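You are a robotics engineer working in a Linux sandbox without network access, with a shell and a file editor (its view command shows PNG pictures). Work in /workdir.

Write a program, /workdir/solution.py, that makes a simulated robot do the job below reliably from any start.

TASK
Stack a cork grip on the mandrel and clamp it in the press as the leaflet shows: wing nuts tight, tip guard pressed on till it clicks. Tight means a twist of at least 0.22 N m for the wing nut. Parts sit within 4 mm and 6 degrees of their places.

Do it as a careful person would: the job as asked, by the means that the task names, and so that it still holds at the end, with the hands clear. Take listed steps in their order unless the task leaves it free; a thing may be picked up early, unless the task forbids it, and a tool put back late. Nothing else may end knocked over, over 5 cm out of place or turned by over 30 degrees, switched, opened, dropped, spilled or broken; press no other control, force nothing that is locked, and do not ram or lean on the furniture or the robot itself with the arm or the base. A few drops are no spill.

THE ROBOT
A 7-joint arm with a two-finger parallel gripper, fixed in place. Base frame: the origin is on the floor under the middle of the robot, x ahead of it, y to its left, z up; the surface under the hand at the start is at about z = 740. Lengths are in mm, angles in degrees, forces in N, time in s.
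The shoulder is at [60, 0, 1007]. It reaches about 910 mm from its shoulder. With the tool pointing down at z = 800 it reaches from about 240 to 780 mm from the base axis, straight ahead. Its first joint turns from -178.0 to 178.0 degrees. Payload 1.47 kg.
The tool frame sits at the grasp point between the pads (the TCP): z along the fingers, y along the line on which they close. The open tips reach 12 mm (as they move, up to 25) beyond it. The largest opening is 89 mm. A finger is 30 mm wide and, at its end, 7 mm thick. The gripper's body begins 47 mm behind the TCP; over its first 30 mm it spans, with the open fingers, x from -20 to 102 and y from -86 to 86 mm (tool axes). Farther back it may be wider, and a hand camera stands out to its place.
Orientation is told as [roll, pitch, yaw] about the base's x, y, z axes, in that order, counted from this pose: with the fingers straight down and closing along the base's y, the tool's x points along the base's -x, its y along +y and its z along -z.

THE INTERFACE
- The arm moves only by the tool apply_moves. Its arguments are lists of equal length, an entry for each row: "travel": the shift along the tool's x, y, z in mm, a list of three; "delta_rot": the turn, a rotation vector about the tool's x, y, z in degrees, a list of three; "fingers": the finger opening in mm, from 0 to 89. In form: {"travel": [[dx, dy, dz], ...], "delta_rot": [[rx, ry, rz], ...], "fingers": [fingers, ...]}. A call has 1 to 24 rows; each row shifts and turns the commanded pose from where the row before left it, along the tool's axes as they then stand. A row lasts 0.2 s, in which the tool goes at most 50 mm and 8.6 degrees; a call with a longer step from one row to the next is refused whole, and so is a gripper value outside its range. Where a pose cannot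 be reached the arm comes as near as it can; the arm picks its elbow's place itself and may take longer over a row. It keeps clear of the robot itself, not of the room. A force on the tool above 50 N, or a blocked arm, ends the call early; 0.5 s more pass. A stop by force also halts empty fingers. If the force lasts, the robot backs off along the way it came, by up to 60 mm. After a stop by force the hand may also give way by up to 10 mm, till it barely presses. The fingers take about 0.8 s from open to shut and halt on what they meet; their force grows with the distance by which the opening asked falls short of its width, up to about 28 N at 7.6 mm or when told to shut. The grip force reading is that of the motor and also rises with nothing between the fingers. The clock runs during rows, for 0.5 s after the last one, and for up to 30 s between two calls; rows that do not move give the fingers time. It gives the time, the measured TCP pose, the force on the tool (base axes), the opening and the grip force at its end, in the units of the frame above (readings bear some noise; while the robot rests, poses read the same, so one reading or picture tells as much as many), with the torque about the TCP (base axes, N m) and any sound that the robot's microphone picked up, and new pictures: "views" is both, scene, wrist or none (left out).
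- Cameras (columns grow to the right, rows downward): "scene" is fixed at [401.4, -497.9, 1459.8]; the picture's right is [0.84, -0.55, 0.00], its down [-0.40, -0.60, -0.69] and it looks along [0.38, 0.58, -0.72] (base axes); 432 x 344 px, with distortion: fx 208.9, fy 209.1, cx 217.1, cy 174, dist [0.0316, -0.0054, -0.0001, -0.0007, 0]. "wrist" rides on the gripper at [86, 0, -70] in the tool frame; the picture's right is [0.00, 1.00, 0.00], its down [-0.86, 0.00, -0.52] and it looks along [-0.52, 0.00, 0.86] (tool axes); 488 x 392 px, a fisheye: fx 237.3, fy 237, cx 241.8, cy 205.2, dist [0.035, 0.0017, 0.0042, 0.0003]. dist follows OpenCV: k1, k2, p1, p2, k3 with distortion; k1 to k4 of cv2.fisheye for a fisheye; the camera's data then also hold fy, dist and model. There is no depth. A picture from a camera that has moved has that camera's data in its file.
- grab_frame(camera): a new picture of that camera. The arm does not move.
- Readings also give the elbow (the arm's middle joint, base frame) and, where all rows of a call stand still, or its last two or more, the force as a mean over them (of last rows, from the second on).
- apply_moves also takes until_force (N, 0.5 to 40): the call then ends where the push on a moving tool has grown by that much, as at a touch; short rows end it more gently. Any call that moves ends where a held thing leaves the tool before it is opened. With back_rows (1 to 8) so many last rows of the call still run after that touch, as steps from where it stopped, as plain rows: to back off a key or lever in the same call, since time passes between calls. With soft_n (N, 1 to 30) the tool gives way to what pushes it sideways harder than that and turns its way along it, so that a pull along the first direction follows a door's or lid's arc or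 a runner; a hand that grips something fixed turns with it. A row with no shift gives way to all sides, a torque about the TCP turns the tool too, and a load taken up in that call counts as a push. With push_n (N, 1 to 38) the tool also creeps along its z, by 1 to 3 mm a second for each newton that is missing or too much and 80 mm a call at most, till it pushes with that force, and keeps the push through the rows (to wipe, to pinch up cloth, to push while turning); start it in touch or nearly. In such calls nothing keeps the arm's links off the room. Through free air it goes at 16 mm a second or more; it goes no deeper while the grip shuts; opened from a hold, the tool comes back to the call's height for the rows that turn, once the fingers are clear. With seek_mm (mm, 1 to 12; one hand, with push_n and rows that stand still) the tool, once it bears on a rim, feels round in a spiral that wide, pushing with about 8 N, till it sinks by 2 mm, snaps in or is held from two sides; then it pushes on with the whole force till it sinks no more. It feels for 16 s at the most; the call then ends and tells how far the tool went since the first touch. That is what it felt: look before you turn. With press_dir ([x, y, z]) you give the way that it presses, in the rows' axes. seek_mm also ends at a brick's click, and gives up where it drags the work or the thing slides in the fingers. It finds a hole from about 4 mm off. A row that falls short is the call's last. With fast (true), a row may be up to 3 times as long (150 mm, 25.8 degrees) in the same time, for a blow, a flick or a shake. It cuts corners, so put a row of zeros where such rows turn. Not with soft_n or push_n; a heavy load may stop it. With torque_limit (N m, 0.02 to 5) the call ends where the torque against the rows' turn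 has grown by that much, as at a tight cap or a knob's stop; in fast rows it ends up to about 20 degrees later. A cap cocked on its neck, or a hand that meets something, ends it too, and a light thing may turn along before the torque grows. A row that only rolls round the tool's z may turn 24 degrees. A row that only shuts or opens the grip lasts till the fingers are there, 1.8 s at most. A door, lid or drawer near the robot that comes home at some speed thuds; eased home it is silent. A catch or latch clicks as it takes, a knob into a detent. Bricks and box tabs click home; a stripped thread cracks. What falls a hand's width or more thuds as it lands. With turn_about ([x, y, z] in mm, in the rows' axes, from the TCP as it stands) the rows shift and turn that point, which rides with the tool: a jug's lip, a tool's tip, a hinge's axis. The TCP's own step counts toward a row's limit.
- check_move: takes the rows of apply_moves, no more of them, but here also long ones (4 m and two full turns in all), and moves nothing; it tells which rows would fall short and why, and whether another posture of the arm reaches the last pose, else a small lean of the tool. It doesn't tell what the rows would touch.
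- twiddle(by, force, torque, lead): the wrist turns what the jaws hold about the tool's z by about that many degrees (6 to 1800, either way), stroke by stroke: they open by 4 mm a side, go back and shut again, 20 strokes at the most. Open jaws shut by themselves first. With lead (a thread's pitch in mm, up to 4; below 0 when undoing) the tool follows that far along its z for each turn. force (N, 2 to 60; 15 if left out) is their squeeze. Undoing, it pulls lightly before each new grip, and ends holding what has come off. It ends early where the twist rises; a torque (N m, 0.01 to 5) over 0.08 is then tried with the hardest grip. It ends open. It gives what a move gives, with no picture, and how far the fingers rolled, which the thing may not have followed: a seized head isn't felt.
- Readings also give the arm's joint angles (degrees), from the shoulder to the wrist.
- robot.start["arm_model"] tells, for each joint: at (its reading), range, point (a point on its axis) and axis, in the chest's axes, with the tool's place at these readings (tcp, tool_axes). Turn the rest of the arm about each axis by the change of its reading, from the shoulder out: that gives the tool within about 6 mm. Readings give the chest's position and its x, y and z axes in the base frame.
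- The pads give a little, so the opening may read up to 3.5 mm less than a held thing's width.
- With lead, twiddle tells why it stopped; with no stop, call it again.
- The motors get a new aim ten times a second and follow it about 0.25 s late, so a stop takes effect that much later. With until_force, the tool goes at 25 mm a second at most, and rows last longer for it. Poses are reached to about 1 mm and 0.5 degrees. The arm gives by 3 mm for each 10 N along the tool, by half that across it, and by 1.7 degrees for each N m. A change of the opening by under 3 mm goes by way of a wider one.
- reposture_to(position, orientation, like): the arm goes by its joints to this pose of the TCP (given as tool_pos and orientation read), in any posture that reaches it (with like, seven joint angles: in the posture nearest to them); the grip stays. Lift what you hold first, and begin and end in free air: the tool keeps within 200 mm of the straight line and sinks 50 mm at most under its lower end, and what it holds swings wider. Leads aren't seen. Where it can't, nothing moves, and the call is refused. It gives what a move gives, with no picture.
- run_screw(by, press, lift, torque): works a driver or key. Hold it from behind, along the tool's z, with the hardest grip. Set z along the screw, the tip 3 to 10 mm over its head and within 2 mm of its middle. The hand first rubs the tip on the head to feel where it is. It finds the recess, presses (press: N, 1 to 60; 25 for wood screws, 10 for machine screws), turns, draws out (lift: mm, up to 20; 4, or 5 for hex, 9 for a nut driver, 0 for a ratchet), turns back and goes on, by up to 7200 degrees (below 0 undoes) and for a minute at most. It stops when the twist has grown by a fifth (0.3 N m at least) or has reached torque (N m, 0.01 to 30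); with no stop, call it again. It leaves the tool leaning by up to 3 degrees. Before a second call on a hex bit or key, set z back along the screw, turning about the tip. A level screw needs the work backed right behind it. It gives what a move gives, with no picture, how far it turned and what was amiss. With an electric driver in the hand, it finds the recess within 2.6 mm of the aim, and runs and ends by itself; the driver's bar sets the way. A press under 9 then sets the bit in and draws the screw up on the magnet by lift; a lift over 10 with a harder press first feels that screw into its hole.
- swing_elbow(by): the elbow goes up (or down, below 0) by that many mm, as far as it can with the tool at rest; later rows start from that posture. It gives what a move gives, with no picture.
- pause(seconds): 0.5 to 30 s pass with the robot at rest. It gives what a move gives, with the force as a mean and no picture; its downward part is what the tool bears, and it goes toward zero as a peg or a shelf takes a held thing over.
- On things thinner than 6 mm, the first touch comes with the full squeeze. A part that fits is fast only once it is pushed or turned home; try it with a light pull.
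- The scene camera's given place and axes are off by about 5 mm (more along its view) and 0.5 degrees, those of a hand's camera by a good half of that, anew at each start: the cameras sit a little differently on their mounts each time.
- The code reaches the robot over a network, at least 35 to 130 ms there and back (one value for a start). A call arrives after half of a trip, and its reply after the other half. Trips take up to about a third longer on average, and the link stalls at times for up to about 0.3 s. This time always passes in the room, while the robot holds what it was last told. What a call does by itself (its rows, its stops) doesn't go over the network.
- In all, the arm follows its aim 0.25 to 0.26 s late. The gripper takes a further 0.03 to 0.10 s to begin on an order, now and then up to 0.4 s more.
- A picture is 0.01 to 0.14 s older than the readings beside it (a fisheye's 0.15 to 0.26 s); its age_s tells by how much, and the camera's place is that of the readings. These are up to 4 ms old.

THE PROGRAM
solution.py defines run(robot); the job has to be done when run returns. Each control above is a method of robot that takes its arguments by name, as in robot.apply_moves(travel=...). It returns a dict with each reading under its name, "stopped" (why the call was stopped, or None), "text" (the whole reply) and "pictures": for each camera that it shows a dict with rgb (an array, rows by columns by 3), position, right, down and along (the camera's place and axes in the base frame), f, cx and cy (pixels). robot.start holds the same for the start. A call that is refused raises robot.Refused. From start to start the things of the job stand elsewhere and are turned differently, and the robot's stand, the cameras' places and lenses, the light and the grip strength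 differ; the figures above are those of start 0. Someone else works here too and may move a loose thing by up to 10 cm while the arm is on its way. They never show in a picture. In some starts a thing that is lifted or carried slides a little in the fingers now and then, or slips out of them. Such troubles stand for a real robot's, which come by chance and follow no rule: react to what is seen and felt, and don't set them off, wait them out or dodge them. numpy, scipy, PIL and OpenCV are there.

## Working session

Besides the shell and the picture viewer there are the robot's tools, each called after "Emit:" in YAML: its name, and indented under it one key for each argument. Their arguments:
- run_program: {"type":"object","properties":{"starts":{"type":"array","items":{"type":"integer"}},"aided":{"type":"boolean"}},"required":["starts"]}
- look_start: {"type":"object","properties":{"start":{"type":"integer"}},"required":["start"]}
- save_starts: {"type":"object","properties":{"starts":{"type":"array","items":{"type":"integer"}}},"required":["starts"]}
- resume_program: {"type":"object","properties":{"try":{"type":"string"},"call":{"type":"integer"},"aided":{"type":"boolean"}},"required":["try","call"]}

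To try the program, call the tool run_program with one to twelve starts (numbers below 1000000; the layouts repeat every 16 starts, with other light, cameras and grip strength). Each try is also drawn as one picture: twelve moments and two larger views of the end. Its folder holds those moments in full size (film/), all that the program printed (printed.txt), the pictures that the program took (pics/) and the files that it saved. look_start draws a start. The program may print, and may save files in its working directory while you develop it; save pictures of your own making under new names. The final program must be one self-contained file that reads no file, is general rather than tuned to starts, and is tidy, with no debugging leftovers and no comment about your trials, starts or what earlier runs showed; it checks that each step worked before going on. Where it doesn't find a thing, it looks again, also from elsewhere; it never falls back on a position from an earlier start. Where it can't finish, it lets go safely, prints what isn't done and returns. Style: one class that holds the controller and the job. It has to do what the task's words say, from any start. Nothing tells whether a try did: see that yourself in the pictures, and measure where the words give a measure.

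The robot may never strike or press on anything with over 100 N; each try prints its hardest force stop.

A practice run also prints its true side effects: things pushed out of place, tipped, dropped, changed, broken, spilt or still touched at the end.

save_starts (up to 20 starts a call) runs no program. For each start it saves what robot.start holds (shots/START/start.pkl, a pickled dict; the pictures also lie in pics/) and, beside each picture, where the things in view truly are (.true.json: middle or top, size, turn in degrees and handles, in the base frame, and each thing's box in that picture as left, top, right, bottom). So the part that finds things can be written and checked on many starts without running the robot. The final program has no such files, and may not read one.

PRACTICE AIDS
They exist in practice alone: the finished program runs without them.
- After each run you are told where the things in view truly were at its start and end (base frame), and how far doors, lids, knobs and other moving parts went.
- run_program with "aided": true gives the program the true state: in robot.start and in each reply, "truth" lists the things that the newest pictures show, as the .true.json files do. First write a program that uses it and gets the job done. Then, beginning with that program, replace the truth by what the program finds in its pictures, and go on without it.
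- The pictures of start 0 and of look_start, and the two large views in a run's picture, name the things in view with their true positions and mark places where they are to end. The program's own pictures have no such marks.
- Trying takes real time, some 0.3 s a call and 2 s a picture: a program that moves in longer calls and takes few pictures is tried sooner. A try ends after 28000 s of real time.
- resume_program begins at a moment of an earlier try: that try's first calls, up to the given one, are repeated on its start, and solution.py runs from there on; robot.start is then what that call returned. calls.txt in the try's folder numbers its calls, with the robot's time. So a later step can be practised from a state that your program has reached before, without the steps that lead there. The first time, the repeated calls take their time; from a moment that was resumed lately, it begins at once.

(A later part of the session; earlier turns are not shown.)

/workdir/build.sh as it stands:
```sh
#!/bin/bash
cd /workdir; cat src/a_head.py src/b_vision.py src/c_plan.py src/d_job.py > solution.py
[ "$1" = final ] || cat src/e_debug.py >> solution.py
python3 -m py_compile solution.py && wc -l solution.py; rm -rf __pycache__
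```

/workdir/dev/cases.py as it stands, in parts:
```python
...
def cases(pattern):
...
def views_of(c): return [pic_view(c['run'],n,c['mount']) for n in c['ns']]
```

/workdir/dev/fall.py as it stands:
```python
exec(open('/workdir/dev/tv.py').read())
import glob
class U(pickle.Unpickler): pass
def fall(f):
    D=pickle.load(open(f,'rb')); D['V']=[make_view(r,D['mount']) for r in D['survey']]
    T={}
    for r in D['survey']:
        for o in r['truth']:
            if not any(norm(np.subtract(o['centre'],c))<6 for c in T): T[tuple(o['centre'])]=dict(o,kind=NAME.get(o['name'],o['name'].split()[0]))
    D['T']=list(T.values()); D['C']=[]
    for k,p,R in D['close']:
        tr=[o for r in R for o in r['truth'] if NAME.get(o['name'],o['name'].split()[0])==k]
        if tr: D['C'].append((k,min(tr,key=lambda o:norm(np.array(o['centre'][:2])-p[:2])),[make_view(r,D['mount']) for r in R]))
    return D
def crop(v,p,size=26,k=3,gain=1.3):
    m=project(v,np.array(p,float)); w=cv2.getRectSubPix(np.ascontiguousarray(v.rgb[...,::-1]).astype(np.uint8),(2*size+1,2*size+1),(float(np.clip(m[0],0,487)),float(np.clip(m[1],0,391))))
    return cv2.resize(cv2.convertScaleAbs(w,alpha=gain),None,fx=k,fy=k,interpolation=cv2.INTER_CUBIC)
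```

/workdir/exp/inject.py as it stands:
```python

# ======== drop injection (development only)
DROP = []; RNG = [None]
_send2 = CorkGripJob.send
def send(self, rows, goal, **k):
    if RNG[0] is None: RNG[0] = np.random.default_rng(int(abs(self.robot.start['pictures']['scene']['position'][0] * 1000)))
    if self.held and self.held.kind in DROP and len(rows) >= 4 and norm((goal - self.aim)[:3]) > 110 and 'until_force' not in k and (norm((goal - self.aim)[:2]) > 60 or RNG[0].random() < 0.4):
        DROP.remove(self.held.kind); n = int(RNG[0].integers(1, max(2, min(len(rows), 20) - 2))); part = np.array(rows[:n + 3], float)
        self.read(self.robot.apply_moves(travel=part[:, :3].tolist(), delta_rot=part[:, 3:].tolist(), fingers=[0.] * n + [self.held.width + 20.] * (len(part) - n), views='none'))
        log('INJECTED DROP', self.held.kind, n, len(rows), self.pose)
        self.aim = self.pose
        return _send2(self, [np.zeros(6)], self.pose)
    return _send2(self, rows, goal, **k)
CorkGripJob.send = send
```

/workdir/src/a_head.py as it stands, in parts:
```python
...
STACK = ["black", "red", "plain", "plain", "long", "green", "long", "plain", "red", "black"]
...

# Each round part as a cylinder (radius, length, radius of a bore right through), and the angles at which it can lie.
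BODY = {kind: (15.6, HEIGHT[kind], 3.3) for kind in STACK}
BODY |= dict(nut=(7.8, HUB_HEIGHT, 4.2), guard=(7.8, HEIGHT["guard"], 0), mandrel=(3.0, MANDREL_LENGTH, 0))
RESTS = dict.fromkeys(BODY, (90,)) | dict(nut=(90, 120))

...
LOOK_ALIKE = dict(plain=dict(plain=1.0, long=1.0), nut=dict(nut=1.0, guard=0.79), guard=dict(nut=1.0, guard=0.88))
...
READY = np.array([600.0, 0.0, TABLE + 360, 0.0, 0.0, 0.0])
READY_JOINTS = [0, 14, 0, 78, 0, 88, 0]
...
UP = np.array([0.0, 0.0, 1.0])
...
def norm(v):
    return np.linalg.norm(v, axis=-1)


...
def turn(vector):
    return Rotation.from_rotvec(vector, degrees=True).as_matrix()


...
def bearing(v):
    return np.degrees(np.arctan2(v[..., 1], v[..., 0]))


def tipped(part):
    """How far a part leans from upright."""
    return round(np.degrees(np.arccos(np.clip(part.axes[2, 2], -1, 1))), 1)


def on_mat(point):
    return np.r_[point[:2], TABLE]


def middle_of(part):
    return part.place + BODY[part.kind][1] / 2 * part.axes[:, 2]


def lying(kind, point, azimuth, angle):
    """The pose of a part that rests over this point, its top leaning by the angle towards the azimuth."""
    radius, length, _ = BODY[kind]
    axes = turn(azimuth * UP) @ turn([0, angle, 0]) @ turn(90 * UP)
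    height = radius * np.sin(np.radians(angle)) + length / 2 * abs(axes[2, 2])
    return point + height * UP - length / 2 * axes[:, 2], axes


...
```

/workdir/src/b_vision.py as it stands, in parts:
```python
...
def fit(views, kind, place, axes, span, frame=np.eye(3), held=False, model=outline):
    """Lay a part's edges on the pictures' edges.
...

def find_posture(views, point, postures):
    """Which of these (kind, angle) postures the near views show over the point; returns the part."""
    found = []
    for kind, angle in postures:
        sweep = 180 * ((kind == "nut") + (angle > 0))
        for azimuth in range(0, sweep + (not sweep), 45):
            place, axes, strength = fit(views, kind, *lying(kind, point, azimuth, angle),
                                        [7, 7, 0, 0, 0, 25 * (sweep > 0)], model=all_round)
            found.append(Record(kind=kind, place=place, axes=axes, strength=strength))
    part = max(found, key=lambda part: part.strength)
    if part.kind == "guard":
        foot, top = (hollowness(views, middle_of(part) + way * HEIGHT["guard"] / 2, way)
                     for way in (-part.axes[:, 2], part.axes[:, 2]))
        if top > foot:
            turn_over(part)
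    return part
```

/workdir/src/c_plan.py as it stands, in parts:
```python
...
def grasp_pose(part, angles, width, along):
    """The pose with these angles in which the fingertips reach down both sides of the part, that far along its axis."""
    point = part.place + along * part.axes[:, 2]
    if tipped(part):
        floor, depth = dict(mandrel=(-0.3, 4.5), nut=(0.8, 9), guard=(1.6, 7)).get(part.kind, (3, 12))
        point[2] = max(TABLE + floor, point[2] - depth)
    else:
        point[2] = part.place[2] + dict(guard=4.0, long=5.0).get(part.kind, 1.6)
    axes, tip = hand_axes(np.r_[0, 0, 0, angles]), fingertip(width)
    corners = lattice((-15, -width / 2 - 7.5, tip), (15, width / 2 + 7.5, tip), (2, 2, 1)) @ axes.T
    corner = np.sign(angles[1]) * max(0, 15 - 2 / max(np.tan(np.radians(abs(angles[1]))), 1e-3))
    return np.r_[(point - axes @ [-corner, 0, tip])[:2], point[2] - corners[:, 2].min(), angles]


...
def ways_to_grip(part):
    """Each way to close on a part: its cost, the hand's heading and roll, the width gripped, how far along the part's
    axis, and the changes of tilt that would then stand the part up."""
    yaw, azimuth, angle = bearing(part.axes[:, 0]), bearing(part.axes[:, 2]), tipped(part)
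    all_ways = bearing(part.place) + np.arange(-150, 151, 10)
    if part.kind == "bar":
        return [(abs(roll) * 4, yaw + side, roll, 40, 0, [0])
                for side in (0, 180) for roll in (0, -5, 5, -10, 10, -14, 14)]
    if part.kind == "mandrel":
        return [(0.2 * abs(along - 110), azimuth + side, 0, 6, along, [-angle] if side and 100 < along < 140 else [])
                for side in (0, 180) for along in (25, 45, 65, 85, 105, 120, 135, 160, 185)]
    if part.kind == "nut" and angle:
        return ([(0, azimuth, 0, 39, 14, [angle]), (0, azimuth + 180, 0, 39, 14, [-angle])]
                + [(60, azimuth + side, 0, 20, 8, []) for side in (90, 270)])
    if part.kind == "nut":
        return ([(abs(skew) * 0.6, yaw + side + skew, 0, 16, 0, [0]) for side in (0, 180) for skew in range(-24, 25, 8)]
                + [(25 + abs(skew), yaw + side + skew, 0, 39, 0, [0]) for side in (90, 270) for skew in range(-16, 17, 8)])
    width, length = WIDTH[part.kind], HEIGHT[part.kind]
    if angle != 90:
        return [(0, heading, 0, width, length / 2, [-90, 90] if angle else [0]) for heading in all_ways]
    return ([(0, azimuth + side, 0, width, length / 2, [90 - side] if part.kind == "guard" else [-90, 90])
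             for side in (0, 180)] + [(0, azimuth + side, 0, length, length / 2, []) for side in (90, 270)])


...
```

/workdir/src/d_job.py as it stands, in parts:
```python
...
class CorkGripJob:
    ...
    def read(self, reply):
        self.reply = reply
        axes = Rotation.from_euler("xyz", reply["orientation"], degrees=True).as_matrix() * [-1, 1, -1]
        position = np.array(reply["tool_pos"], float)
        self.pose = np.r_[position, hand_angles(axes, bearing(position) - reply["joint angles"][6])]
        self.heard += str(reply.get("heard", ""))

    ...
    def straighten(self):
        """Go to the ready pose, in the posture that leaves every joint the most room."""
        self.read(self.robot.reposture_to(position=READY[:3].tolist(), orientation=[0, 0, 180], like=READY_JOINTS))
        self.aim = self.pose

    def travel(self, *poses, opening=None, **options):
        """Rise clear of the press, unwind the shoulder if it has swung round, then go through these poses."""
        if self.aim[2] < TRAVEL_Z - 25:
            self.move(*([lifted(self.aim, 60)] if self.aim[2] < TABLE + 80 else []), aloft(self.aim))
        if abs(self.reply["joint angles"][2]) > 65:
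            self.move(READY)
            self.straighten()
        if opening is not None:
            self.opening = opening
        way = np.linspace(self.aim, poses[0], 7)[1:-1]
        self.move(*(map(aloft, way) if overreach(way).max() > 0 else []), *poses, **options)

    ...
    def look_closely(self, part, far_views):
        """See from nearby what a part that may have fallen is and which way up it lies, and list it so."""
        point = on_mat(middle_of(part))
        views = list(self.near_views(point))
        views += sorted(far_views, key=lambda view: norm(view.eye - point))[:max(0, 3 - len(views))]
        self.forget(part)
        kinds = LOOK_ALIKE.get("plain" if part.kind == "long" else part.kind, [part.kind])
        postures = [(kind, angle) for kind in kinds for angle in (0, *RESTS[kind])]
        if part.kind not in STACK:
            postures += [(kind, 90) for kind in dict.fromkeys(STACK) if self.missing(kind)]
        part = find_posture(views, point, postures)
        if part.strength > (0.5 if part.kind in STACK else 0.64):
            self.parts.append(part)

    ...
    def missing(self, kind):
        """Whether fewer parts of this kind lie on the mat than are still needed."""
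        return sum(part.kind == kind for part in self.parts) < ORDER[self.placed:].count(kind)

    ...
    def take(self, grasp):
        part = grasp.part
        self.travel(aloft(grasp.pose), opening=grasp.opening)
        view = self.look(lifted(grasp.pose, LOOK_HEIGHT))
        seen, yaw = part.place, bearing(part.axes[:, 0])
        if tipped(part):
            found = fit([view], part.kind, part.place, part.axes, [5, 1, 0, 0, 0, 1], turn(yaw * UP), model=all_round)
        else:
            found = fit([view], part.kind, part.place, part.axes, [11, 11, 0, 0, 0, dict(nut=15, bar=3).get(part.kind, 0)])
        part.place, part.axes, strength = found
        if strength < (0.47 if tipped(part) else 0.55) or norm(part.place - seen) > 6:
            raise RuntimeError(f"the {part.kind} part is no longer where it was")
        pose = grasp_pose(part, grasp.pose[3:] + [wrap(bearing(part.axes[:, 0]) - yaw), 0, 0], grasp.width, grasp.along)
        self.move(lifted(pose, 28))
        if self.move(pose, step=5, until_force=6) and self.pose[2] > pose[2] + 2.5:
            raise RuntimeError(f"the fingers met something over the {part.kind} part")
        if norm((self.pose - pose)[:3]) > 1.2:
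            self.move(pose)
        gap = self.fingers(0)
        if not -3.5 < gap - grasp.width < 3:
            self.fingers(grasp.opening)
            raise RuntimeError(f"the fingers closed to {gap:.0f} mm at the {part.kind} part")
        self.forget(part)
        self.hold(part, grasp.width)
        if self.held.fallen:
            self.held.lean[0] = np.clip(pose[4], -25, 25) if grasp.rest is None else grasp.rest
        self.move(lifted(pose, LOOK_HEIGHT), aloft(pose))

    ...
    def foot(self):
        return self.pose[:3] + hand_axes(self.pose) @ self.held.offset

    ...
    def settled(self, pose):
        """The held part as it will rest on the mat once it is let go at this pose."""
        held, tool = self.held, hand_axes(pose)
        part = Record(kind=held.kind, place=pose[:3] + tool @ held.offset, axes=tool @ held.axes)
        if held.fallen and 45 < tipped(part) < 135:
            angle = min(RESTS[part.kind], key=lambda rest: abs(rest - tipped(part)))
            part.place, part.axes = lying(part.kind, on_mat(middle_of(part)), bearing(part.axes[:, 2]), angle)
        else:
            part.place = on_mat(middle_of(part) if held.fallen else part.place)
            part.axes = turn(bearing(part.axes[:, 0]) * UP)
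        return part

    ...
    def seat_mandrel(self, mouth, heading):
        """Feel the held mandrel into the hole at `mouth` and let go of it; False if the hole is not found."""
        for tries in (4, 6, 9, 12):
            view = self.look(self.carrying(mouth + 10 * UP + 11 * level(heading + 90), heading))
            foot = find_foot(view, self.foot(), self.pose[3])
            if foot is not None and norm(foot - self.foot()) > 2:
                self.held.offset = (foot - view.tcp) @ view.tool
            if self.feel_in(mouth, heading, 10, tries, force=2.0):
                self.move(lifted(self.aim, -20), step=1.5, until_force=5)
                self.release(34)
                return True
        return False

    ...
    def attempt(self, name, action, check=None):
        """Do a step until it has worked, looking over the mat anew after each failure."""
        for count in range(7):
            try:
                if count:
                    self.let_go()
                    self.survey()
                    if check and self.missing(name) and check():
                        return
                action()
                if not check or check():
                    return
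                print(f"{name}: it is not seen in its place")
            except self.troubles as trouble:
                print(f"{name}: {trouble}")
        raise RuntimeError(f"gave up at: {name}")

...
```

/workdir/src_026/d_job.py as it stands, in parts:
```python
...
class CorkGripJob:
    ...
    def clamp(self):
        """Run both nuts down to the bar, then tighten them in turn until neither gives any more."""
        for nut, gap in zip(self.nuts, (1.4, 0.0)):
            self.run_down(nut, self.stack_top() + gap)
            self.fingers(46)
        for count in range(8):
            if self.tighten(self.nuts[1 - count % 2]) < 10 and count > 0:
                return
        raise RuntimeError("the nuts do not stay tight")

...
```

```bash
cd /workdir && cp -r src src_041 && python3 - <<'P'
import re
def sub(f,a,b):
    s=open(f).read(); assert s.count(a)==1,(f,a,s.count(a)); open(f,'w').write(s.replace(a,b))
A,B,C,D=[f'src/{n}.py' for n in('a_head','b_vision','c_plan','d_job')]
sub(D,'''        """Go to the ready pose, in the posture that leaves every joint the most room."""
        self.read(self.robot.reposture_to(position=READY[:3].tolist(), orientation=[0, 0, 180], like=READY_JOINTS))
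        self.aim = self.pose
''','''        """Go to the ready pose or one near it, in the posture that leaves every joint the most room."""
        for place in READY[:3] + [[0, 0, 0], [0, 0, 100], [-100, 0, 50], [0, 100, 50], [0, -100, 50]]:
            try:
                self.read(self.robot.reposture_to(position=place.tolist(), orientation=[0, 0, 180], like=READY_JOINTS))
                break
            except self.robot.Refused:
                self.read(self.robot.swing_elbow(by=300))
        self.aim = self.pose
''')
sub(D,'''[2]) > 65:''','''[2]) > 50:''')
sub(D,'''        kinds = LOOK_ALIKE.get("plain" if part.kind == "long" else part.kind, [part.kind])
        postures = [(kind, angle) for kind in kinds for angle in (0, *RESTS[kind])]
        if part.kind not in STACK:
            postures += [(kind, 90) for kind in dict.fromkeys(STACK) if self.missing(kind)]
        part = find_posture(views, point, postures)
''','''        kinds = LOOK_ALIKE.get("plain" if part.kind == "long" else part.kind, [part.kind])
        part = find_posture(views, point, dict.fromkeys([*kinds, *filter(self.missing, [*STACK, "nut", "guard"])]))
''')
sub(B,'''def find_posture(views, point, postures):
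    """Which of these (kind, angle) postures the near views show over the point; returns the part."""
    found = []
    for kind, angle in postures:
        sweep = 180 * ((kind == "nut") + (angle > 0))
        for azimuth in range(0, sweep + (not sweep), 45):
            place, axes, strength = fit(views, kind, *lying(kind, point, azimuth, angle),
                                        [7, 7, 0, 0, 0, 25 * (sweep > 0)], model=all_round)
            found.append(Record(kind=kind, place=place, axes=axes, strength=strength))
''','''def find_posture(views, point, kinds):
    """The part of one of these kinds that the near views show over the point, standing or lying."""
    found = []
    for kind in kinds:
        for angle, roll in [(0, 0), *RESTS[kind]]:
            sweep = 180 * ((kind == "nut") + (angle > 0))
            for azimuth in range(0, sweep + (not sweep), 45):
                place, axes, strength = fit(views, kind, *lying(kind, point, azimuth, angle, roll),
                                            [7, 7, 0, 0, 0, 25 * (sweep > 0)], model=all_round)
                found.append(Record(kind=kind, place=place, axes=axes, strength=strength))
''')
sub(A,'''# Each round part as a cylinder (radius, length, radius of a bore right through), and the angles at which it can lie.''',
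'''# Each round part as a cylinder (radius, length, radius of a bore right through), and the ways it can lie (lean, roll).''')
sub(A,'''RESTS = dict.fromkeys(BODY, (90,)) | dict(nut=(90, 120))''','''RESTS = dict.fromkeys(BODY, [(90, 0)]) | dict(nut=[(90, 17), (90, -17), (120, 0)])''')
sub(A,'''def lying(kind, point, azimuth, angle):''','''def lying(kind, point, azimuth, angle, roll=0):''')
sub(A,'''@ turn(90 * UP)
    height''','''@ turn((90 + roll) * UP)
    height''')
sub(D,'''            angle = min(RESTS[part.kind], key=lambda rest: abs(rest - tipped(part)))
            part.place, part.axes = lying(part.kind, on_mat(middle_of(part)), bearing(part.axes[:, 2]), angle)
''','''            rest = min(RESTS[part.kind], key=lambda rest: abs(rest[0] - tipped(part)))
            part.place, part.axes = lying(part.kind, on_mat(middle_of(part)), bearing(part.axes[:, 2]), *rest)
''')
sub(C,'''[(0, azimuth, 0, 39, 14, [angle]), (0, azimuth + 180, 0, 39, 14, [-angle])]''','''[(0, azimuth, 0, 39, 13, [angle]), (0, azimuth + 180, 0, 39, 11.3, [-angle])]''')
sub(C,'nut=(0.8, 9)','nut=(0.5, 9)')
sub(D,'[5, 1, 0, 0, 0, 1]','[5, 0.4, 0, 0, 0, 1]')
sub(D,'norm(foot - self.foot()) > 2:','norm(foot - self.foot()) > (5 if self.held.fallen else 2):')
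sub(D,'for count in range(7):','for count in range(8):')
P
cat > dev/t5.py <<'P'
exec(open('/workdir/dev/cases.py').read())
for c in cases('0[34][90]*'):
    if c['kind'] not in ('nut','red','guard'): continue
    V=views_of(c)
    if len(V)<2: continue
    t=time.time(); p=find_posture(V,c['point'],dict.fromkeys([c['kind'],'nut','guard','red','long']))
    print(c['run'][-11:],c['t'],'old',c['kind'],c['tilt'],c['az'],c['s'],'new',p.kind,tipped(p),round(bearing(p.axes[:,2])),round(np.degrees(np.arcsin(p.axes[2,0]))),round(p.strength,2),(p.place+10*p.axes[:,2]).round(1),'true',c['true'],'%.0fs'%(time.time()-t),flush=True)
P
timeout 570 python3 dev/t5.py
```

```text
/039_start0 476.2 old nut 120.0 -95 0.8 new nut 120.0 -94 0 0.8 [545.6 107.8 746.8] true ([545.0, 109.0, 746.0], [734.0, 758.0], -4.0, 120) 5s
/039_start0 560.5 old nut 0.0 0 0.91 new nut 0.0 0 0 0.91 [ 728.8 -293.7  750. ] true ([728.0, -293.0, 750.0], [740.0, 760.0], 12.0, 0) 5s
/039_start0 598.5 old nut 120.0 -95 0.81 new nut 120.0 -95 0 0.8 [545.2 107.9 746.8] true ([545.0, 109.0, 746.0], [734.0, 758.0], -4.0, 120) 5s
/039_start0 724.7 old nut 120.0 -94 0.82 new nut 120.0 -95 0 0.81 [545.3 108.2 746.8] true ([545.0, 109.0, 746.0], [734.0, 758.0], -4.0, 120) 5s
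/039_start0 790.0 old nut 120.0 -94 0.82 new nut 120.0 -96 0 0.81 [545.8 107.6 746.8] true ([545.0, 109.0, 746.0], [734.0, 758.0], -4.0, 120) 5s
/039_start0 854.6 old nut 120.0 -94 0.83 new nut 120.0 -94 0 0.81 [545.4 108.  746.8] true ([545.0, 109.0, 746.0], [734.0, 758.0], -4.0, 120) 5s
/039_start0 926.0 old nut 120.0 -95 0.81 new nut 120.0 -95 0 0.8 [546.  107.5 746.8] true ([545.0, 109.0, 746.0], [734.0, 758.0], -4.0, 120) 5s
/039_start0 987.1 old nut 120.0 -94 0.81 new nut 120.0 -96 0 0.81 [545.6 107.7 746.8] true ([545.0, 109.0, 746.0], [734.0, 758.0], -4.0, 120) 5s
/039_start0 1058.1 old nut 120.0 -95 0.81 new nut 120.0 -95 0 0.8 [545.9 108.  746.8] true ([545.0, 109.0, 746.0], [734.0, 758.0], -4.0, 120) 5s
/039_start1 492.2 old nut 120.0 166 0.84 new nut 120.0 165 0 0.84 [520.  -87.2 746.8] true ([520.0, -86.0, 746.0], [734.0, 758.0], 76.0, 120) 4s
/039_start1 570.1 old nut 120.0 167 0.85 new nut 120.0 165 0 0.86 [519.7 -87.3 746.8] true ([520.0, -86.0, 746.0], [734.0, 758.0], 76.0, 120) 4s
/039_start1 608.9 old nut 120.0 134 0.86 new nut 120.0 132 0 0.85 [555.  200.3 746.8] true ([555.0, 201.0, 746.0], [734.0, 758.0], 42.0, 120) 5s
/039_start1 673.8 old nut 0.0 0 0.86 new nut 0.0 0 0 0.81 [519.5 219.7 750. ] true ([520.0, 220.0, 750.0], [740.0, 760.0], 114.0, 0) 5s
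/039_start1 753.7 old nut 120.0 72 0.84 new nut 120.0 71 0 0.84 [ 480.2 -154.6  746.8] true ([480.0, -154.0, 746.0], [734.0, 758.0], -19.0, 120) 5s
/039_start1 820.5 old nut 0.0 0 0.85 new nut 0.0 0 0 0.8 [ 476.7 -160.9  750. ] true ([477.0, -160.0, 750.0], [740.0, 760.0], -20.0, 0) 5s
/039_start2 276.1 old guard 90.0 135 0.49 new red 0.0 0 0 0.46 [627.4 467.1 750. ] true None 2s
/039_start2 758.4 old nut 0.0 0 0.83 new nut 0.0 0 0 0.85 [645.2 437.  750. ] true ([646.0, 437.0, 750.0], [740.0, 760.0], -53.0, 0) 3s
/039_start2 836.8 old nut 0.0 0 0.84 new nut 0.0 0 0 0.84 [ 640.3 -110.7  750. ] true ([641.0, -110.0, 750.0], [740.0, 760.0], 52.0, 0) 5s
/039_start3 657.8 old nut 0.0 0 0.88 new nut 0.0 0 0 0.87 [ 484.4 -299.2  750. ] true ([485.0, -299.0, 750.0], [740.0, 760.0], -105.0, 0) 5s
/039_start3 740.9 old nut 0.0 0 0.88 new nut 0.0 0 0 0.87 [ 512.8 -248.3  750. ] true ([514.0, -249.0, 750.0], [740.0, 760.0], -93.0, 0) 5s
/039_start3 892.3 old guard 90.0 -92 0.87 new guard 90.0 -93 0 0.87 [ 699.2 -261.7  747.8] true ([700.0, -261.0, 748.0], [739.0, 757.0], -8.0, 90) 5s
/039_start3 948.7 old guard 90.0 68 0.81 new guard 90.0 70 0 0.86 [ 559.3 -205.8  747.8] true ([560.0, -207.0, 748.0], [738.0, 758.0], -21.0, 90) 6s
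/039_start3 1002.4 old guard 90.0 -113 0.84 new guard 90.0 66 0 0.87 [ 542.2 -229.5  747.8] true ([542.0, -230.0, 748.0], [740.0, 756.0], -24.0, 90) 6s
/039_start3 1058.2 old guard 0.0 0 0.86 new guard 180.0 -180 0 0.89 [ 537.4 -219.2  748. ] true ([538.0, -219.0, 749.0], [740.0, 758.0], 156.0, 180) 5s
/039_start3 1428.0 old guard 0.0 0 0.86 new guard 180.0 -180 0 0.9 [554.2  56.  748. ] true ([555.0, 56.0, 749.0], [740.0, 758.0], -171.0, 180) 5s
040_start10 314.8 old nut 120.0 60 0.83 new nut 120.0 59 0 0.82 [601.8  42.1 746.8] true ([602.0, 42.0, 746.0], [734.0, 758.0], -31.0, 120) 5s
040_start10 388.8 old nut 0.0 0 0.88 new nut 0.0 0 0 0.85 [ 576.8 -315.5  750. ] true ([577.0, -315.0, 750.0], [740.0, 760.0], 44.0, 0) 5s
040_start10 425.3 old nut 120.0 60 0.82 new nut 120.0 59 0 0.81 [601.5  42.2 746.8] true ([602.0, 42.0, 746.0], [734.0, 758.0], -31.0, 120) 5s
040_start10 536.3 old nut 90.0 122 0.7 new nut 90.0 118 -17 0.81 [586.1  31.1 747.8] true ([587.0, 31.0, 748.0], [734.0, 761.0], 28.0, 90) 4s
040_start10 619.5 old nut 0.0 0 0.83 new nut 0.0 0 0 0.81 [496.5  17.7 750. ] true ([497.0, 18.0, 750.0], [740.0, 760.0], 70.0, 0) 4s
040_start10 726.1 old guard 0.0 0 0.92 new guard 0.0 0 0 0.93 [ 536.  -328.5  750. ] true ([536.0, -328.0, 749.0], [740.0, 758.0], -57.0, 0) 4s
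040_start11 342.9 old nut 120.0 -179 0.82 new nut 120.0 180 0 0.82 [ 432.8 -394.6  746.8] true ([433.0, -394.0, 746.0], [734.0, 758.0], -89.0, 120) 5s
040_start11 422.6 old nut 120.0 -179 0.84 new nut 120.0 179 0 0.82 [ 432.8 -394.6  746.8] true ([433.0, -394.0, 746.0], [734.0, 758.0], -89.0, 120) 5s
040_start11 457.8 old nut 0.0 0 0.86 new nut 0.0 0 0 0.8 [689.4 -43.5 750. ] true ([689.0, -43.0, 750.0], [740.0, 760.0], -138.0, 0) 5s
040_start11 581.0 old nut 0.0 0 0.87 new nut 0.0 0 0 0.86 [ 432.9 -380.4  750. ] true ([432.0, -380.0, 750.0], [740.0, 760.0], 141.0, 0) 5s
040_start11 684.0 old guard 0.0 0 0.95 new guard 0.0 0 0 0.9 [ 614.7 -249.5  750. ] true ([614.0, -249.0, 749.0], [740.0, 758.0], 99.0, 0) 5s
/040_start4 222.6 old nut 0.0 0 0.85 new nut 0.0 0 0 0.85 [490.2  19.9 750. ] true ([490.0, 19.0, 750.0], [740.0, 760.0], -99.0, 0) 5s
/040_start4 300.0 old nut 0.0 0 0.85 new nut 0.0 0 0 0.83 [492.2  20.6 750. ] true ([492.0, 20.0, 750.0], [740.0, 760.0], -101.0, 0) 5s
/040_start4 423.1 old guard 0.0 0 0.95 new guard 0.0 0 0 0.95 [ 531.8 -127.1  750. ] true ([532.0, -128.0, 749.0], [740.0, 758.0], 87.0, 0) 5s
/040_start5 107.5 old guard 0.0 0 0.85 new guard 0.0 0 0 0.87 [ 658.3 -112.2  750. ] true ([658.0, -111.0, 749.0], [740.0, 758.0], 131.0, 0) 4s
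/040_start6 330.3 old nut 0.0 0 0.86 new nut 0.0 0 0 0.87 [560.4 367.6 750. ] true ([559.0, 367.0, 750.0], [740.0, 760.0], 159.0, 0) 5s
/040_start6 413.8 old nut 120.0 -72 0.81 new nut 120.0 -71 0 0.83 [655.6 227.  746.8] true ([655.0, 226.0, 746.0], [734.0, 758.0], -162.0, 120) 5s
/040_start6 533.0 old nut 120.0 106 0.79 new nut 120.0 107 0 0.79 [557.3 209.1 746.8] true ([557.0, 209.0, 746.0], [734.0, 758.0], 18.0, 120) 5s
/040_start6 624.0 old nut 0.0 0 0.83 new nut 0.0 0 0 0.83 [541.8 222.6 750. ] true ([541.0, 222.0, 750.0], [740.0, 760.0], 110.0, 0) 5s
/040_start6 725.8 old guard 0.0 0 0.93 new guard 0.0 0 0 0.95 [ 537.6 -313.1  750. ] true ([536.0, -313.0, 749.0], [740.0, 758.0], -8.0, 0) 5s
/040_start7 254.2 old nut 0.0 0 0.85 new nut 0.0 0 0 0.86 [604.  206.6 750. ] true ([603.0, 206.0, 750.0], [740.0, 760.0], -164.0, 0) 5s
/040_start7 331.4 old nut 120.0 41 0.83 new nut 120.0 41 0 0.82 [648.8 -95.8 746.8] true ([648.0, -96.0, 746.0], [734.0, 758.0], 132.0, 120) 5s
/040_start7 442.9 old nut 0.0 0 0.87 new nut 0.0 0 0 0.85 [ 416.3 -120.4  750. ] true ([416.0, -120.0, 750.0], [740.0, 760.0], 163.0, 0) 5s
/040_start7 541.9 old red 90.0 107 0.49 new guard 90.0 0 0 0.94 [473.8 129.7 747.8] true ([511.0, 158.0, 746.0], [740.0, 753.0], 82.0, 0) 5s
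/040_start7 602.0 old red 90.0 64 0.52 new guard 90.0 1 0 0.93 [473.8 129.9 747.8] true ([511.0, 158.0, 746.0], [740.0, 753.0], 82.0, 0) 5s
/040_start7 665.4 old red 90.0 65 0.51 new guard 90.0 3 0 0.94 [473.8 129.9 747.8] true ([511.0, 158.0, 746.0], [740.0, 753.0], 82.0, 0) 5s
/040_start7 726.2 old red 90.0 87 0.5 new guard 90.0 2 0 0.94 [474.2 129.9 747.8] true ([511.0, 158.0, 746.0], [740.0, 753.0], 82.0, 0) 5s
/040_start7 790.3 old red 90.0 65 0.51 new guard 90.0 0 0 0.94 [474.  129.7 747.8] true ([511.0, 158.0, 746.0], [740.0, 753.0], 82.0, 0) 5s
/040_start7 848.7 old red 90.0 149 0.52 new guard 90.0 2 0 0.93 [474.  129.7 747.8] true ([511.0, 158.0, 746.0], [740.0, 753.0], 82.0, 0) 5s
/040_start8 287.5 old nut 0.0 0 0.84 new nut 0.0 0 0 0.84 [505.8 -80.6 750. ] true ([505.0, -81.0, 750.0], [740.0, 760.0], -157.0, 0) 5s
/040_start8 407.5 old nut 120.0 115 0.81 new nut 120.0 115 0 0.8 [415.2  -0.  746.8] true ([415.0, -1.0, 746.0], [734.0, 758.0], 26.0, 120) 5s
/040_start8 495.7 old nut 0.0 0 0.82 new nut 0.0 0 0 0.83 [413.8  18.5 750. ] true ([413.0, 18.0, 750.0], [740.0, 760.0], 1.0, 0) 5s
/040_start9 289.2 old nut 90.0 -158 0.46 new nut 90.0 26 -17 0.47 [344.6 347.1 747.8] true ([570.0, 171.0, 750.0], [740.0, 760.0], -53.0, 0) 5s
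/040_start9 608.8 old nut 120.0 154 0.85 new nut 120.0 155 0 0.85 [551.9 142.5 746.8] true ([552.0, 143.0, 746.0], [734.0, 758.0], -116.0, 120) 5s
/040_start9 693.6 old nut 120.0 149 0.83 new nut 120.0 148 0 0.84 [560.  143.7 746.8] true ([560.0, 144.0, 746.0], [734.0, 758.0], -122.0, 120) 5s
/040_start9 780.7 old nut 120.0 119 0.8 new nut 120.0 118 0 0.84 [575.6 146.5 746.8] true ([576.0, 147.0, 746.0], [734.0, 758.0], -152.0, 120) 5s
/040_start9 866.4 old nut 120.0 155 0.72 new nut 90.0 148 17 0.82 [575.4 132.5 747.8] true ([575.0, 132.0, 748.0], [734.0, 761.0], -121.0, 90) 5s
/040_start9 950.5 old nut 120.0 146 0.72 new nut 90.0 141 17 0.82 [587.2 142.7 747.8] true ([587.0, 143.0, 748.0], [734.0, 761.0], -127.0, 90) 5s
```

```bash
cd /workdir && ./build.sh && cat exp/inject.py >> solution.py && cat >> solution.py <<'P'
PROBE = False
DROP += ["mandrel", "plain", "long", "bar", "nut", "guard"]
P
python3 -m py_compile solution.py; rm -rf __pycache__
```

```text
1508 solution.py
```

Emit:
run_program:
  starts: [5,7,9,10,12,13,14,15]
  aided: true

```text
start 5: the program ran to its end; ended at 1853 s after 881 calls; force stops 0; side effects: none; picture: runs/042_start5/film.png
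truly, at the start (base frame, mm): steel mandrel middle [731.0, 98.0, 851.0], turned 90.0 degrees; black cork ring middle [494.0, 293.0, 746.0], turned 136.0 degrees; red cork ring middle [589.0, -390.0, 746.0], turned -65.0 degrees; plain cork ring middle [711.0, 209.0, 746.0], turned 126.0 degrees; plain cork ring middle [674.0, -176.0, 746.0], turned -110.0 degrees; long cork ring middle [638.0, 165.0, 753.0], turned 15.0 degrees; green cork ring middle [799.0, -84.0, 746.0], turned 0.0 degrees; long cork ring middle [735.0, -34.0, 753.0], turned -71.0 degrees; plain cork ring middle [499.0, 83.0, 746.0], turned -154.0 degrees; red cork ring middle [536.0, -294.0, 746.0], turned -171.0 degrees; black cork ring middle [788.0, 151.0, 746.0], turned -66.0 degrees; press bar middle [405.0, -162.0, 747.0], turned 133.0 degrees; wing nut middle [492.0, 17.0, 750.0], turned 110.0 degrees; wing nut middle [712.0, -117.0, 750.0], turned -58.0 degrees
truly, at the end (base frame, mm): steel mandrel middle [600.0, -70.0, 849.0], turned 74.0 degrees; plain cork ring middle [600.0, -70.0, 797.0], turned 91.0 degrees; plain cork ring middle [600.0, -70.0, 809.0], turned -106.0 degrees; long cork ring middle [600.0, -70.0, 866.0], turned -166.0 degrees; green cork ring middle [600.0, -70.0, 847.0], turned 44.0 degrees; long cork ring middle [600.0, -70.0, 828.0], turned -76.0 degrees; plain cork ring middle [600.0, -70.0, 885.0], turned -167.0 degrees; red cork ring middle [600.0, -70.0, 784.0], turned -131.0 degrees; press bar middle [600.0, -70.0, 924.0], turned 89.0 degrees; wing nut middle [600.0, -10.0, 942.0], turned -71.0 degrees; wing nut middle [600.0, -130.0, 942.0], turned -176.0 degrees; tip guard middle [578.0, -109.0, 774.0], turned 128.0 degrees
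fetching parts: the guard left the fingers
mandrel: the mandrel left the fingers
mandrel: the mandrel does not go into its holder
plain: the plain left the fingers
long: the long left the fingers
bar: the bar left the fingers
nut: the nut left the fingers
guard: no guard part is in sight
guard: no guard part is in sight
guard: no guard part is in sight
guard: no guard part is in sight
guard: no guard part is in sight
guard: no guard part is in sight
guard: no guard part is in sight
guard: no guard part is in sight
Stopped (gave up at: guard). Not done: guard.
real 1683

start 7: the program ran to its end; ended at 774 s after 335 calls; force stops 0; side effects: none; picture: runs/042_start7/film.png
truly, at the start (base frame, mm): steel mandrel middle [731.0, 248.0, 851.0], turned 90.0 degrees; black cork ring middle [510.0, 84.0, 746.0], turned 156.0 degrees; red cork ring middle [511.0, 158.0, 746.0], turned 82.0 degrees; plain cork ring middle [569.0, 374.0, 746.0], turned -27.0 degrees; plain cork ring middle [522.0, 13.0, 746.0], turned 166.0 degrees; long cork ring middle [661.0, 252.0, 753.0], turned -159.0 degrees; green cork ring middle [791.0, 163.0, 746.0], turned 94.0 degrees; long cork ring middle [529.0, 218.0, 753.0], turned -38.0 degrees; plain cork ring middle [694.0, 152.0, 746.0], turned 44.0 degrees; red cork ring middle [462.0, -30.0, 746.0], turned -103.0 degrees; black cork ring middle [723.0, -29.0, 746.0], turned 62.0 degrees; press bar middle [520.0, -181.0, 747.0], turned 89.0 degrees; wing nut middle [603.0, 287.0, 750.0], turned -139.0 degrees; wing nut middle [605.0, -70.0, 750.0], turned 157.0 degrees; tip guard middle [456.0, 127.0, 749.0], turned 141.0 degrees
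truly, at the end (base frame, mm): steel mandrel middle [600.0, 80.0, 849.0], turned 164.0 degrees; black cork ring middle [510.0, 84.0, 746.0], turned 156.0 degrees; red cork ring middle [511.0, 158.0, 746.0], turned 82.0 degrees; plain cork ring middle [600.0, 80.0, 809.0], turned 161.0 degrees; plain cork ring middle [522.0, 13.0, 746.0], turned 166.0 degrees; long cork ring middle [1009.0, 206.0, 753.0], turned -127.0 degrees; green cork ring middle [600.0, 81.0, 847.0], turned 71.0 degrees; long cork ring middle [600.0, 80.0, 828.0], turned -59.0 degrees; plain cork ring middle [600.0, 80.0, 797.0], turned 30.0 degrees; red cork ring middle [600.0, 80.0, 784.0], turned -120.0 degrees; black cork ring middle [600.0, 80.0, 771.0], turned 95.0 degrees; press bar middle [520.0, -181.0, 747.0], turned 89.0 degrees; wing nut middle [603.0, 288.0, 750.0], turned -140.0 degrees; wing nut middle [605.0, -70.0, 750.0], turned 157.0 degrees; tip guard middle [456.0, 127.0, 749.0], turned 141.0 degrees
mandrel: the mandrel left the fingers
plain: the plain left the fingers
long: the long left the fingers
long: no long part is in sight
long: no long part is in sight
long: no long part is in sight
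long: no long part is in sight
long: no long part is in sight
long: no long part is in sight
long: no long part is in sight
long: no long part is in sight
Stopped (gave up at: long). Not done: long, plain, red, black, bar, nut, nut, tightening, guard.
real 685

start 9: the program ran to its end; ended at 1427 s after 705 calls; force stops 0; side effects: none; picture: runs/042_start9/film.png
truly, at the start (base frame, mm): steel mandrel middle [731.0, 148.0, 851.0], turned 90.0 degrees; black cork ring middle [474.0, 299.0, 746.0], turned 47.0 degrees; red cork ring middle [736.0, -362.0, 746.0], turned 13.0 degrees; plain cork ring middle [474.0, -134.0, 746.0], turned 176.0 degrees; plain cork ring middle [418.0, 90.0, 746.0], turned 92.0 degrees; long cork ring middle [491.0, 195.0, 753.0], turned -9.0 degrees; green cork ring middle [536.0, -188.0, 746.0], turned -138.0 degrees; long cork ring middle [749.0, 40.0, 753.0], turned -118.0 degrees; plain cork ring middle [540.0, 383.0, 746.0], turned 88.0 degrees; red cork ring middle [652.0, -362.0, 746.0], turned 119.0 degrees; black cork ring middle [806.0, -23.0, 746.0], turned 1.0 degrees; press bar middle [718.0, -139.0, 747.0], turned 66.0 degrees; wing nut middle [570.0, 171.0, 750.0], turned -53.0 degrees; wing nut middle [434.0, -444.0, 750.0], turned 137.0 degrees; tip guard middle [736.0, -25.0, 749.0], turned -42.0 degrees
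truly, at the end (base frame, mm): long cork ring middle [600.0, -20.0, 866.0], turned -76.0 degrees; green cork ring middle [600.0, -20.0, 847.0], turned -120.0 degrees; long cork ring middle [600.0, -20.0, 828.0], turned -86.0 degrees; press bar middle [600.0, -20.0, 924.0], turned 90.0 degrees; wing nut middle [600.0, 40.0, 942.0], turned -92.0 degrees; wing nut middle [600.0, -80.0, 941.0], turned 152.0 degrees; tip guard middle [601.0, -20.0, 952.0], turned -6.0 degrees
mandrel: the mandrel left the fingers
plain: the plain left the fingers
long: the long left the fingers
bar: the bar left the fingers
nut: the nut left the fingers
guard: the guard left the fingers
Done: the grip is stacked and clamped, and the tip guard is on.
real 1309

start 10: the program ran to its end; ended at 1393 s after 699 calls; force stops 1, the hardest at 66 N; side effects: none; picture: runs/042_start10/film.png
truly, at the start (base frame, mm): steel mandrel middle [731.0, 48.0, 851.0], turned 90.0 degrees; black cork ring middle [806.0, -77.0, 746.0], turned -10.0 degrees; red cork ring middle [663.0, -153.0, 746.0], turned 91.0 degrees; plain cork ring middle [804.0, 260.0, 746.0], turned 67.0 degrees; plain cork ring middle [754.0, -202.0, 746.0], turned 75.0 degrees; long cork ring middle [745.0, -32.0, 753.0], turned 55.0 degrees; green cork ring middle [400.0, -40.0, 746.0], turned 164.0 degrees; long cork ring middle [515.0, 16.0, 753.0], turned 2.0 degrees; plain cork ring middle [505.0, 116.0, 746.0], turned 156.0 degrees; red cork ring middle [471.0, -407.0, 746.0], turned 71.0 degrees; black cork ring middle [483.0, -86.0, 746.0], turned 140.0 degrees; press bar middle [431.0, -235.0, 747.0], turned -7.0 degrees; wing nut middle [591.0, 210.0, 750.0], turned -35.0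 degrees; wing nut middle [578.0, -314.0, 750.0], turned 44.0 degrees; tip guard middle [504.0, -455.0, 749.0], turned -49.0 degrees
truly, at the end (base frame, mm): plain cork ring middle [600.0, -120.0, 809.0], turned 90.0 degrees; long cork ring middle [600.0, -120.0, 828.0], turned 53.0 degrees; green cork ring middle [600.0, -120.0, 847.0], turned 153.0 degrees; long cork ring middle [600.0, -120.0, 866.0], turned 3.0 degrees; plain cork ring middle [600.0, -120.0, 797.0], turned -158.0 degrees; red cork ring middle [600.0, -120.0, 784.0], turned 90.0 degrees; black cork ring middle [600.0, -120.0, 771.0], turned 177.0 degrees; press bar middle [600.0, -121.0, 924.0], turned -90.0 degrees; wing nut middle [600.0, -180.0, 941.0], turned -15.0 degrees; wing nut middle [600.0, -60.0, 942.0], turned 2.0 degrees; tip guard middle [600.0, -120.0, 952.0], turned -134.0 degrees
mandrel: the mandrel left the fingers
plain: the plain left the fingers
long: the long left the fingers
bar: the bar left the fingers
bar: a move was stopped in row 6: the force on the tool passed its limit at 66 N (the readings are from after the stop); the commanded pose is now the measured one
nut: the nut left the fingers
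guard: the guard left the fingers
Done: the grip is stacked and clamped, and the tip guard is on.
real 1305

start 12: the program ran to its end; ended at 1340 s after 651 calls; force stops 0; side effects: none; picture: runs/042_start12/film.png
truly, at the start (base frame, mm): steel mandrel middle [781.0, 148.0, 851.0], turned 90.0 degrees; black cork ring middle [724.0, 269.0, 746.0], turned -137.0 degrees; red cork ring middle [782.0, -250.0, 746.0], turned -70.0 degrees; plain cork ring middle [547.0, -10.0, 746.0], turned -167.0 degrees; plain cork ring middle [731.0, -165.0, 746.0], turned -46.0 degrees; long cork ring middle [873.0, 235.0, 753.0], turned -176.0 degrees; green cork ring middle [610.0, -220.0, 746.0], turned -85.0 degrees; long cork ring middle [653.0, 185.0, 753.0], turned -129.0 degrees; plain cork ring middle [452.0, 20.0, 746.0], turned 45.0 degrees; red cork ring middle [703.0, -306.0, 746.0], turned 113.0 degrees; black cork ring middle [673.0, 370.0, 746.0], turned -107.0 degrees; press bar middle [809.0, -86.0, 747.0], turned -91.0 degrees; wing nut middle [741.0, 78.0, 750.0], turned -151.0 degrees; wing nut middle [544.0, -279.0, 750.0], turned -157.0 degrees; tip guard middle [643.0, -365.0, 749.0], turned -135.0 degrees
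truly, at the end (base frame, mm): black cork ring middle [650.0, -20.0, 771.0], turned -176.0 degrees; red cork ring middle [650.0, -20.0, 898.0], turned -47.0 degrees; plain cork ring middle [650.0, -20.0, 885.0], turned -133.0 degrees; plain cork ring middle [650.0, -20.0, 797.0], turned -39.0 degrees; long cork ring middle [650.0, -20.0, 866.0], turned 151.0 degrees; green cork ring middle [650.0, -20.0, 847.0], turned -71.0 degrees; long cork ring middle [650.0, -20.0, 828.0], turned -131.0 degrees; plain cork ring middle [650.0, -20.0, 809.0], turned 81.0 degrees; red cork ring middle [650.0, -20.0, 784.0], turned 121.0 degrees; press bar middle [650.0, -20.0, 924.0], turned -90.0 degrees; wing nut middle [650.0, -80.0, 941.0], turned -62.0 degrees; wing nut middle [650.0, 40.0, 942.0], turned -103.0 degrees; tip guard middle [651.0, -20.0, 952.0], turned -167.0 degrees
fetching parts: the nut left the fingers
mandrel: the mandrel left the fingers
plain: the plain left the fingers
long: the long left the fingers
bar: the bar left the fingers
guard: the guard left the fingers
Done: the grip is stacked and clamped, and the tip guard is on.
real 1285

start 13: the program ran to its end; ended at 1108 s after 440 calls; force stops 0; side effects: none; picture: runs/042_start13/film.png
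truly, at the start (base frame, mm): steel mandrel middle [731.0, 48.0, 851.0], turned 90.0 degrees; black cork ring middle [529.0, -43.0, 746.0], turned 5.0 degrees; red cork ring middle [441.0, -410.0, 746.0], turned -82.0 degrees; plain cork ring middle [693.0, -82.0, 746.0], turned -29.0 degrees; plain cork ring middle [455.0, -475.0, 746.0], turned -75.0 degrees; long cork ring middle [774.0, 194.0, 753.0], turned 81.0 degrees; green cork ring middle [453.0, -281.0, 746.0], turned -174.0 degrees; long cork ring middle [712.0, 219.0, 753.0], turned -135.0 degrees; plain cork ring middle [462.0, 229.0, 746.0], turned -157.0 degrees; red cork ring middle [722.0, -178.0, 746.0], turned -47.0 degrees; black cork ring middle [662.0, 42.0, 746.0], turned 47.0 degrees; press bar middle [588.0, -312.0, 747.0], turned 7.0 degrees; wing nut middle [885.0, 66.0, 750.0], turned -65.0 degrees; wing nut middle [511.0, -422.0, 750.0], turned -74.0 degrees; tip guard middle [668.0, -390.0, 749.0], turned -111.0 degrees
truly, at the end (base frame, mm): steel mandrel middle [600.0, -120.0, 849.0], turned 52.0 degrees; black cork ring middle [529.0, -43.0, 746.0], turned 5.0 degrees; red cork ring middle [441.0, -410.0, 746.0], turned -82.0 degrees; plain cork ring middle [600.0, -120.0, 797.0], turned -4.0 degrees; plain cork ring middle [600.0, -120.0, 809.0], turned -28.0 degrees; long cork ring middle [600.0, -120.0, 866.0], turned 77.0 degrees; green cork ring middle [600.0, -120.0, 847.0], turned -124.0 degrees; long cork ring middle [600.0, -120.0, 828.0], turned -135.0 degrees; plain cork ring middle [545.0, -128.0, 756.0], turned 97.0 degrees; red cork ring middle [600.0, -120.0, 784.0], turned -38.0 degrees; black cork ring middle [600.0, -120.0, 771.0], turned 48.0 degrees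; press bar middle [588.0, -312.0, 747.0], turned 7.0 degrees; wing nut middle [511.0, -422.0, 750.0], turned -74.0 degrees; tip guard middle [668.0, -390.0, 749.0], turned -111.0 degrees
mandrel: the mandrel left the fingers
plain: the plain left the fingers
long: the fingers closed to 0 mm at the long part
long: the long left the fingers
plain: no plain part is within reach
plain: no plain part is within reach
plain: no plain part is within reach
plain: no plain part is within reach
plain: no plain part is within reach
plain: no plain part is within reach
plain: no plain part is within reach
plain: no plain part is within reach
Stopped (gave up at: plain). Not done: plain, red, black, bar, nut, nut, tightening, guard.
real 908

start 14: the program ran to its end; ended at 1211 s after 609 calls; force stops 0; side effects: none; picture: runs/042_start14/film.png
truly, at the start (base frame, mm): steel mandrel middle [731.0, -2.0, 851.0], turned 90.0 degrees; black cork ring middle [592.0, 73.0, 746.0], turned 132.0 degrees; red cork ring middle [426.0, -159.0, 746.0], turned 178.0 degrees; plain cork ring middle [882.0, 170.0, 746.0], turned -77.0 degrees; plain cork ring middle [362.0, -363.0, 746.0], turned -39.0 degrees; long cork ring middle [650.0, 183.0, 753.0], turned 178.0 degrees; green cork ring middle [476.0, -79.0, 746.0], turned -136.0 degrees; long cork ring middle [529.0, -219.0, 753.0], turned 85.0 degrees; plain cork ring middle [357.0, 29.0, 746.0], turned 98.0 degrees; red cork ring middle [673.0, -367.0, 746.0], turned 118.0 degrees; black cork ring middle [833.0, 33.0, 746.0], turned -175.0 degrees; press bar middle [818.0, -176.0, 747.0], turned 2.0 degrees; wing nut middle [360.0, -70.0, 750.0], turned 98.0 degrees; wing nut middle [650.0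, -286.0, 750.0], turned -172.0 degrees; tip guard middle [377.0, -457.0, 749.0], turned 108.0 degrees
truly, at the end (base frame, mm): steel mandrel middle [600.0, -170.0, 849.0], turned 102.0 degrees; black cork ring middle [600.0, -170.0, 771.0], turned 135.0 degrees; red cork ring middle [600.0, -170.0, 784.0], turned 178.0 degrees; plain cork ring middle [600.0, -170.0, 885.0], turned -87.0 degrees; plain cork ring middle [600.0, -170.0, 797.0], turned 14.0 degrees; long cork ring middle [600.0, -170.0, 828.0], turned -177.0 degrees; green cork ring middle [600.0, -170.0, 847.0], turned -137.0 degrees; long cork ring middle [600.0, -170.0, 866.0], turned -126.0 degrees; plain cork ring middle [600.0, -170.0, 809.0], turned 168.0 degrees; press bar middle [600.0, -171.0, 925.0], turned -90.0 degrees; wing nut middle [600.0, -230.0, 942.0], turned -13.0 degrees; wing nut middle [600.0, -110.0, 943.0], turned -60.0 degrees; tip guard middle [600.0, -170.0, 952.0], turned -105.0 degrees
fetching parts: the nut left the fingers
mandrel: the mandrel left the fingers
plain: the plain left the fingers
long: the long left the fingers
bar: the bar left the fingers
guard: the guard left the fingers
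Done: the grip is stacked and clamped, and the tip guard is on.
real 1214

start 15: the program ran to its end; ended at 1404 s after 660 calls; force stops 0; side effects: none; picture: runs/042_start15/film.png
truly, at the start (base frame, mm): steel mandrel middle [781.0, 98.0, 851.0], turned 90.0 degrees; black cork ring middle [821.0, -82.0, 746.0], turned 12.0 degrees; red cork ring middle [591.0, -212.0, 746.0], turned 45.0 degrees; plain cork ring middle [561.0, -17.0, 746.0], turned 14.0 degrees; plain cork ring middle [723.0, -240.0, 746.0], turned 29.0 degrees; long cork ring middle [522.0, 157.0, 753.0], turned 99.0 degrees; green cork ring middle [578.0, 78.0, 746.0], turned -38.0 degrees; long cork ring middle [763.0, 23.0, 753.0], turned 48.0 degrees; plain cork ring middle [807.0, 264.0, 746.0], turned -61.0 degrees; red cork ring middle [507.0, -433.0, 746.0], turned 93.0 degrees; black cork ring middle [521.0, -104.0, 746.0], turned 45.0 degrees; press bar middle [638.0, -388.0, 747.0], turned 65.0 degrees; wing nut middle [651.0, 253.0, 750.0], turned 58.0 degrees; wing nut middle [415.0, -281.0, 750.0], turned 136.0 degrees; tip guard middle [774.0, -131.0, 749.0], turned 37.0 degrees
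truly, at the end (base frame, mm): steel mandrel middle [650.0, -70.0, 849.0], turned 80.0 degrees; black cork ring middle [650.0, -70.0, 771.0], turned 5.0 degrees; red cork ring middle [650.0, -70.0, 898.0], turned 45.0 degrees; plain cork ring middle [650.0, -70.0, 809.0], turned -13.0 degrees; plain cork ring middle [650.0, -70.0, 797.0], turned 22.0 degrees; long cork ring middle [650.0, -70.0, 866.0], turned 89.0 degrees; green cork ring middle [650.0, -70.0, 847.0], turned -40.0 degrees; long cork ring middle [650.0, -70.0, 828.0], turned 38.0 degrees; plain cork ring middle [650.0, -70.0, 885.0], turned -66.0 degrees; red cork ring middle [650.0, -70.0, 784.0], turned 136.0 degrees; press bar middle [651.0, -70.0, 924.0], turned 90.0 degrees; wing nut middle [650.0, -130.0, 942.0], turned -174.0 degrees; wing nut middle [650.0, -10.0, 942.0], turned -117.0 degrees
mandrel: the mandrel left the fingers
mandrel: the mandrel left the fingers
plain: the plain left the fingers
long: the long left the fingers
bar: the bar left the fingers
nut: the nut left the fingers
guard: the guard left the fingers
guard: no guard part is within reach
guard: no guard part is within reach
guard: no guard part is within reach
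guard: no guard part is within reach
guard: no guard part is within reach
guard: no guard part is within reach
guard: no guard part is within reach
Stopped (gave up at: guard). Not done: guard.
real 1277
```

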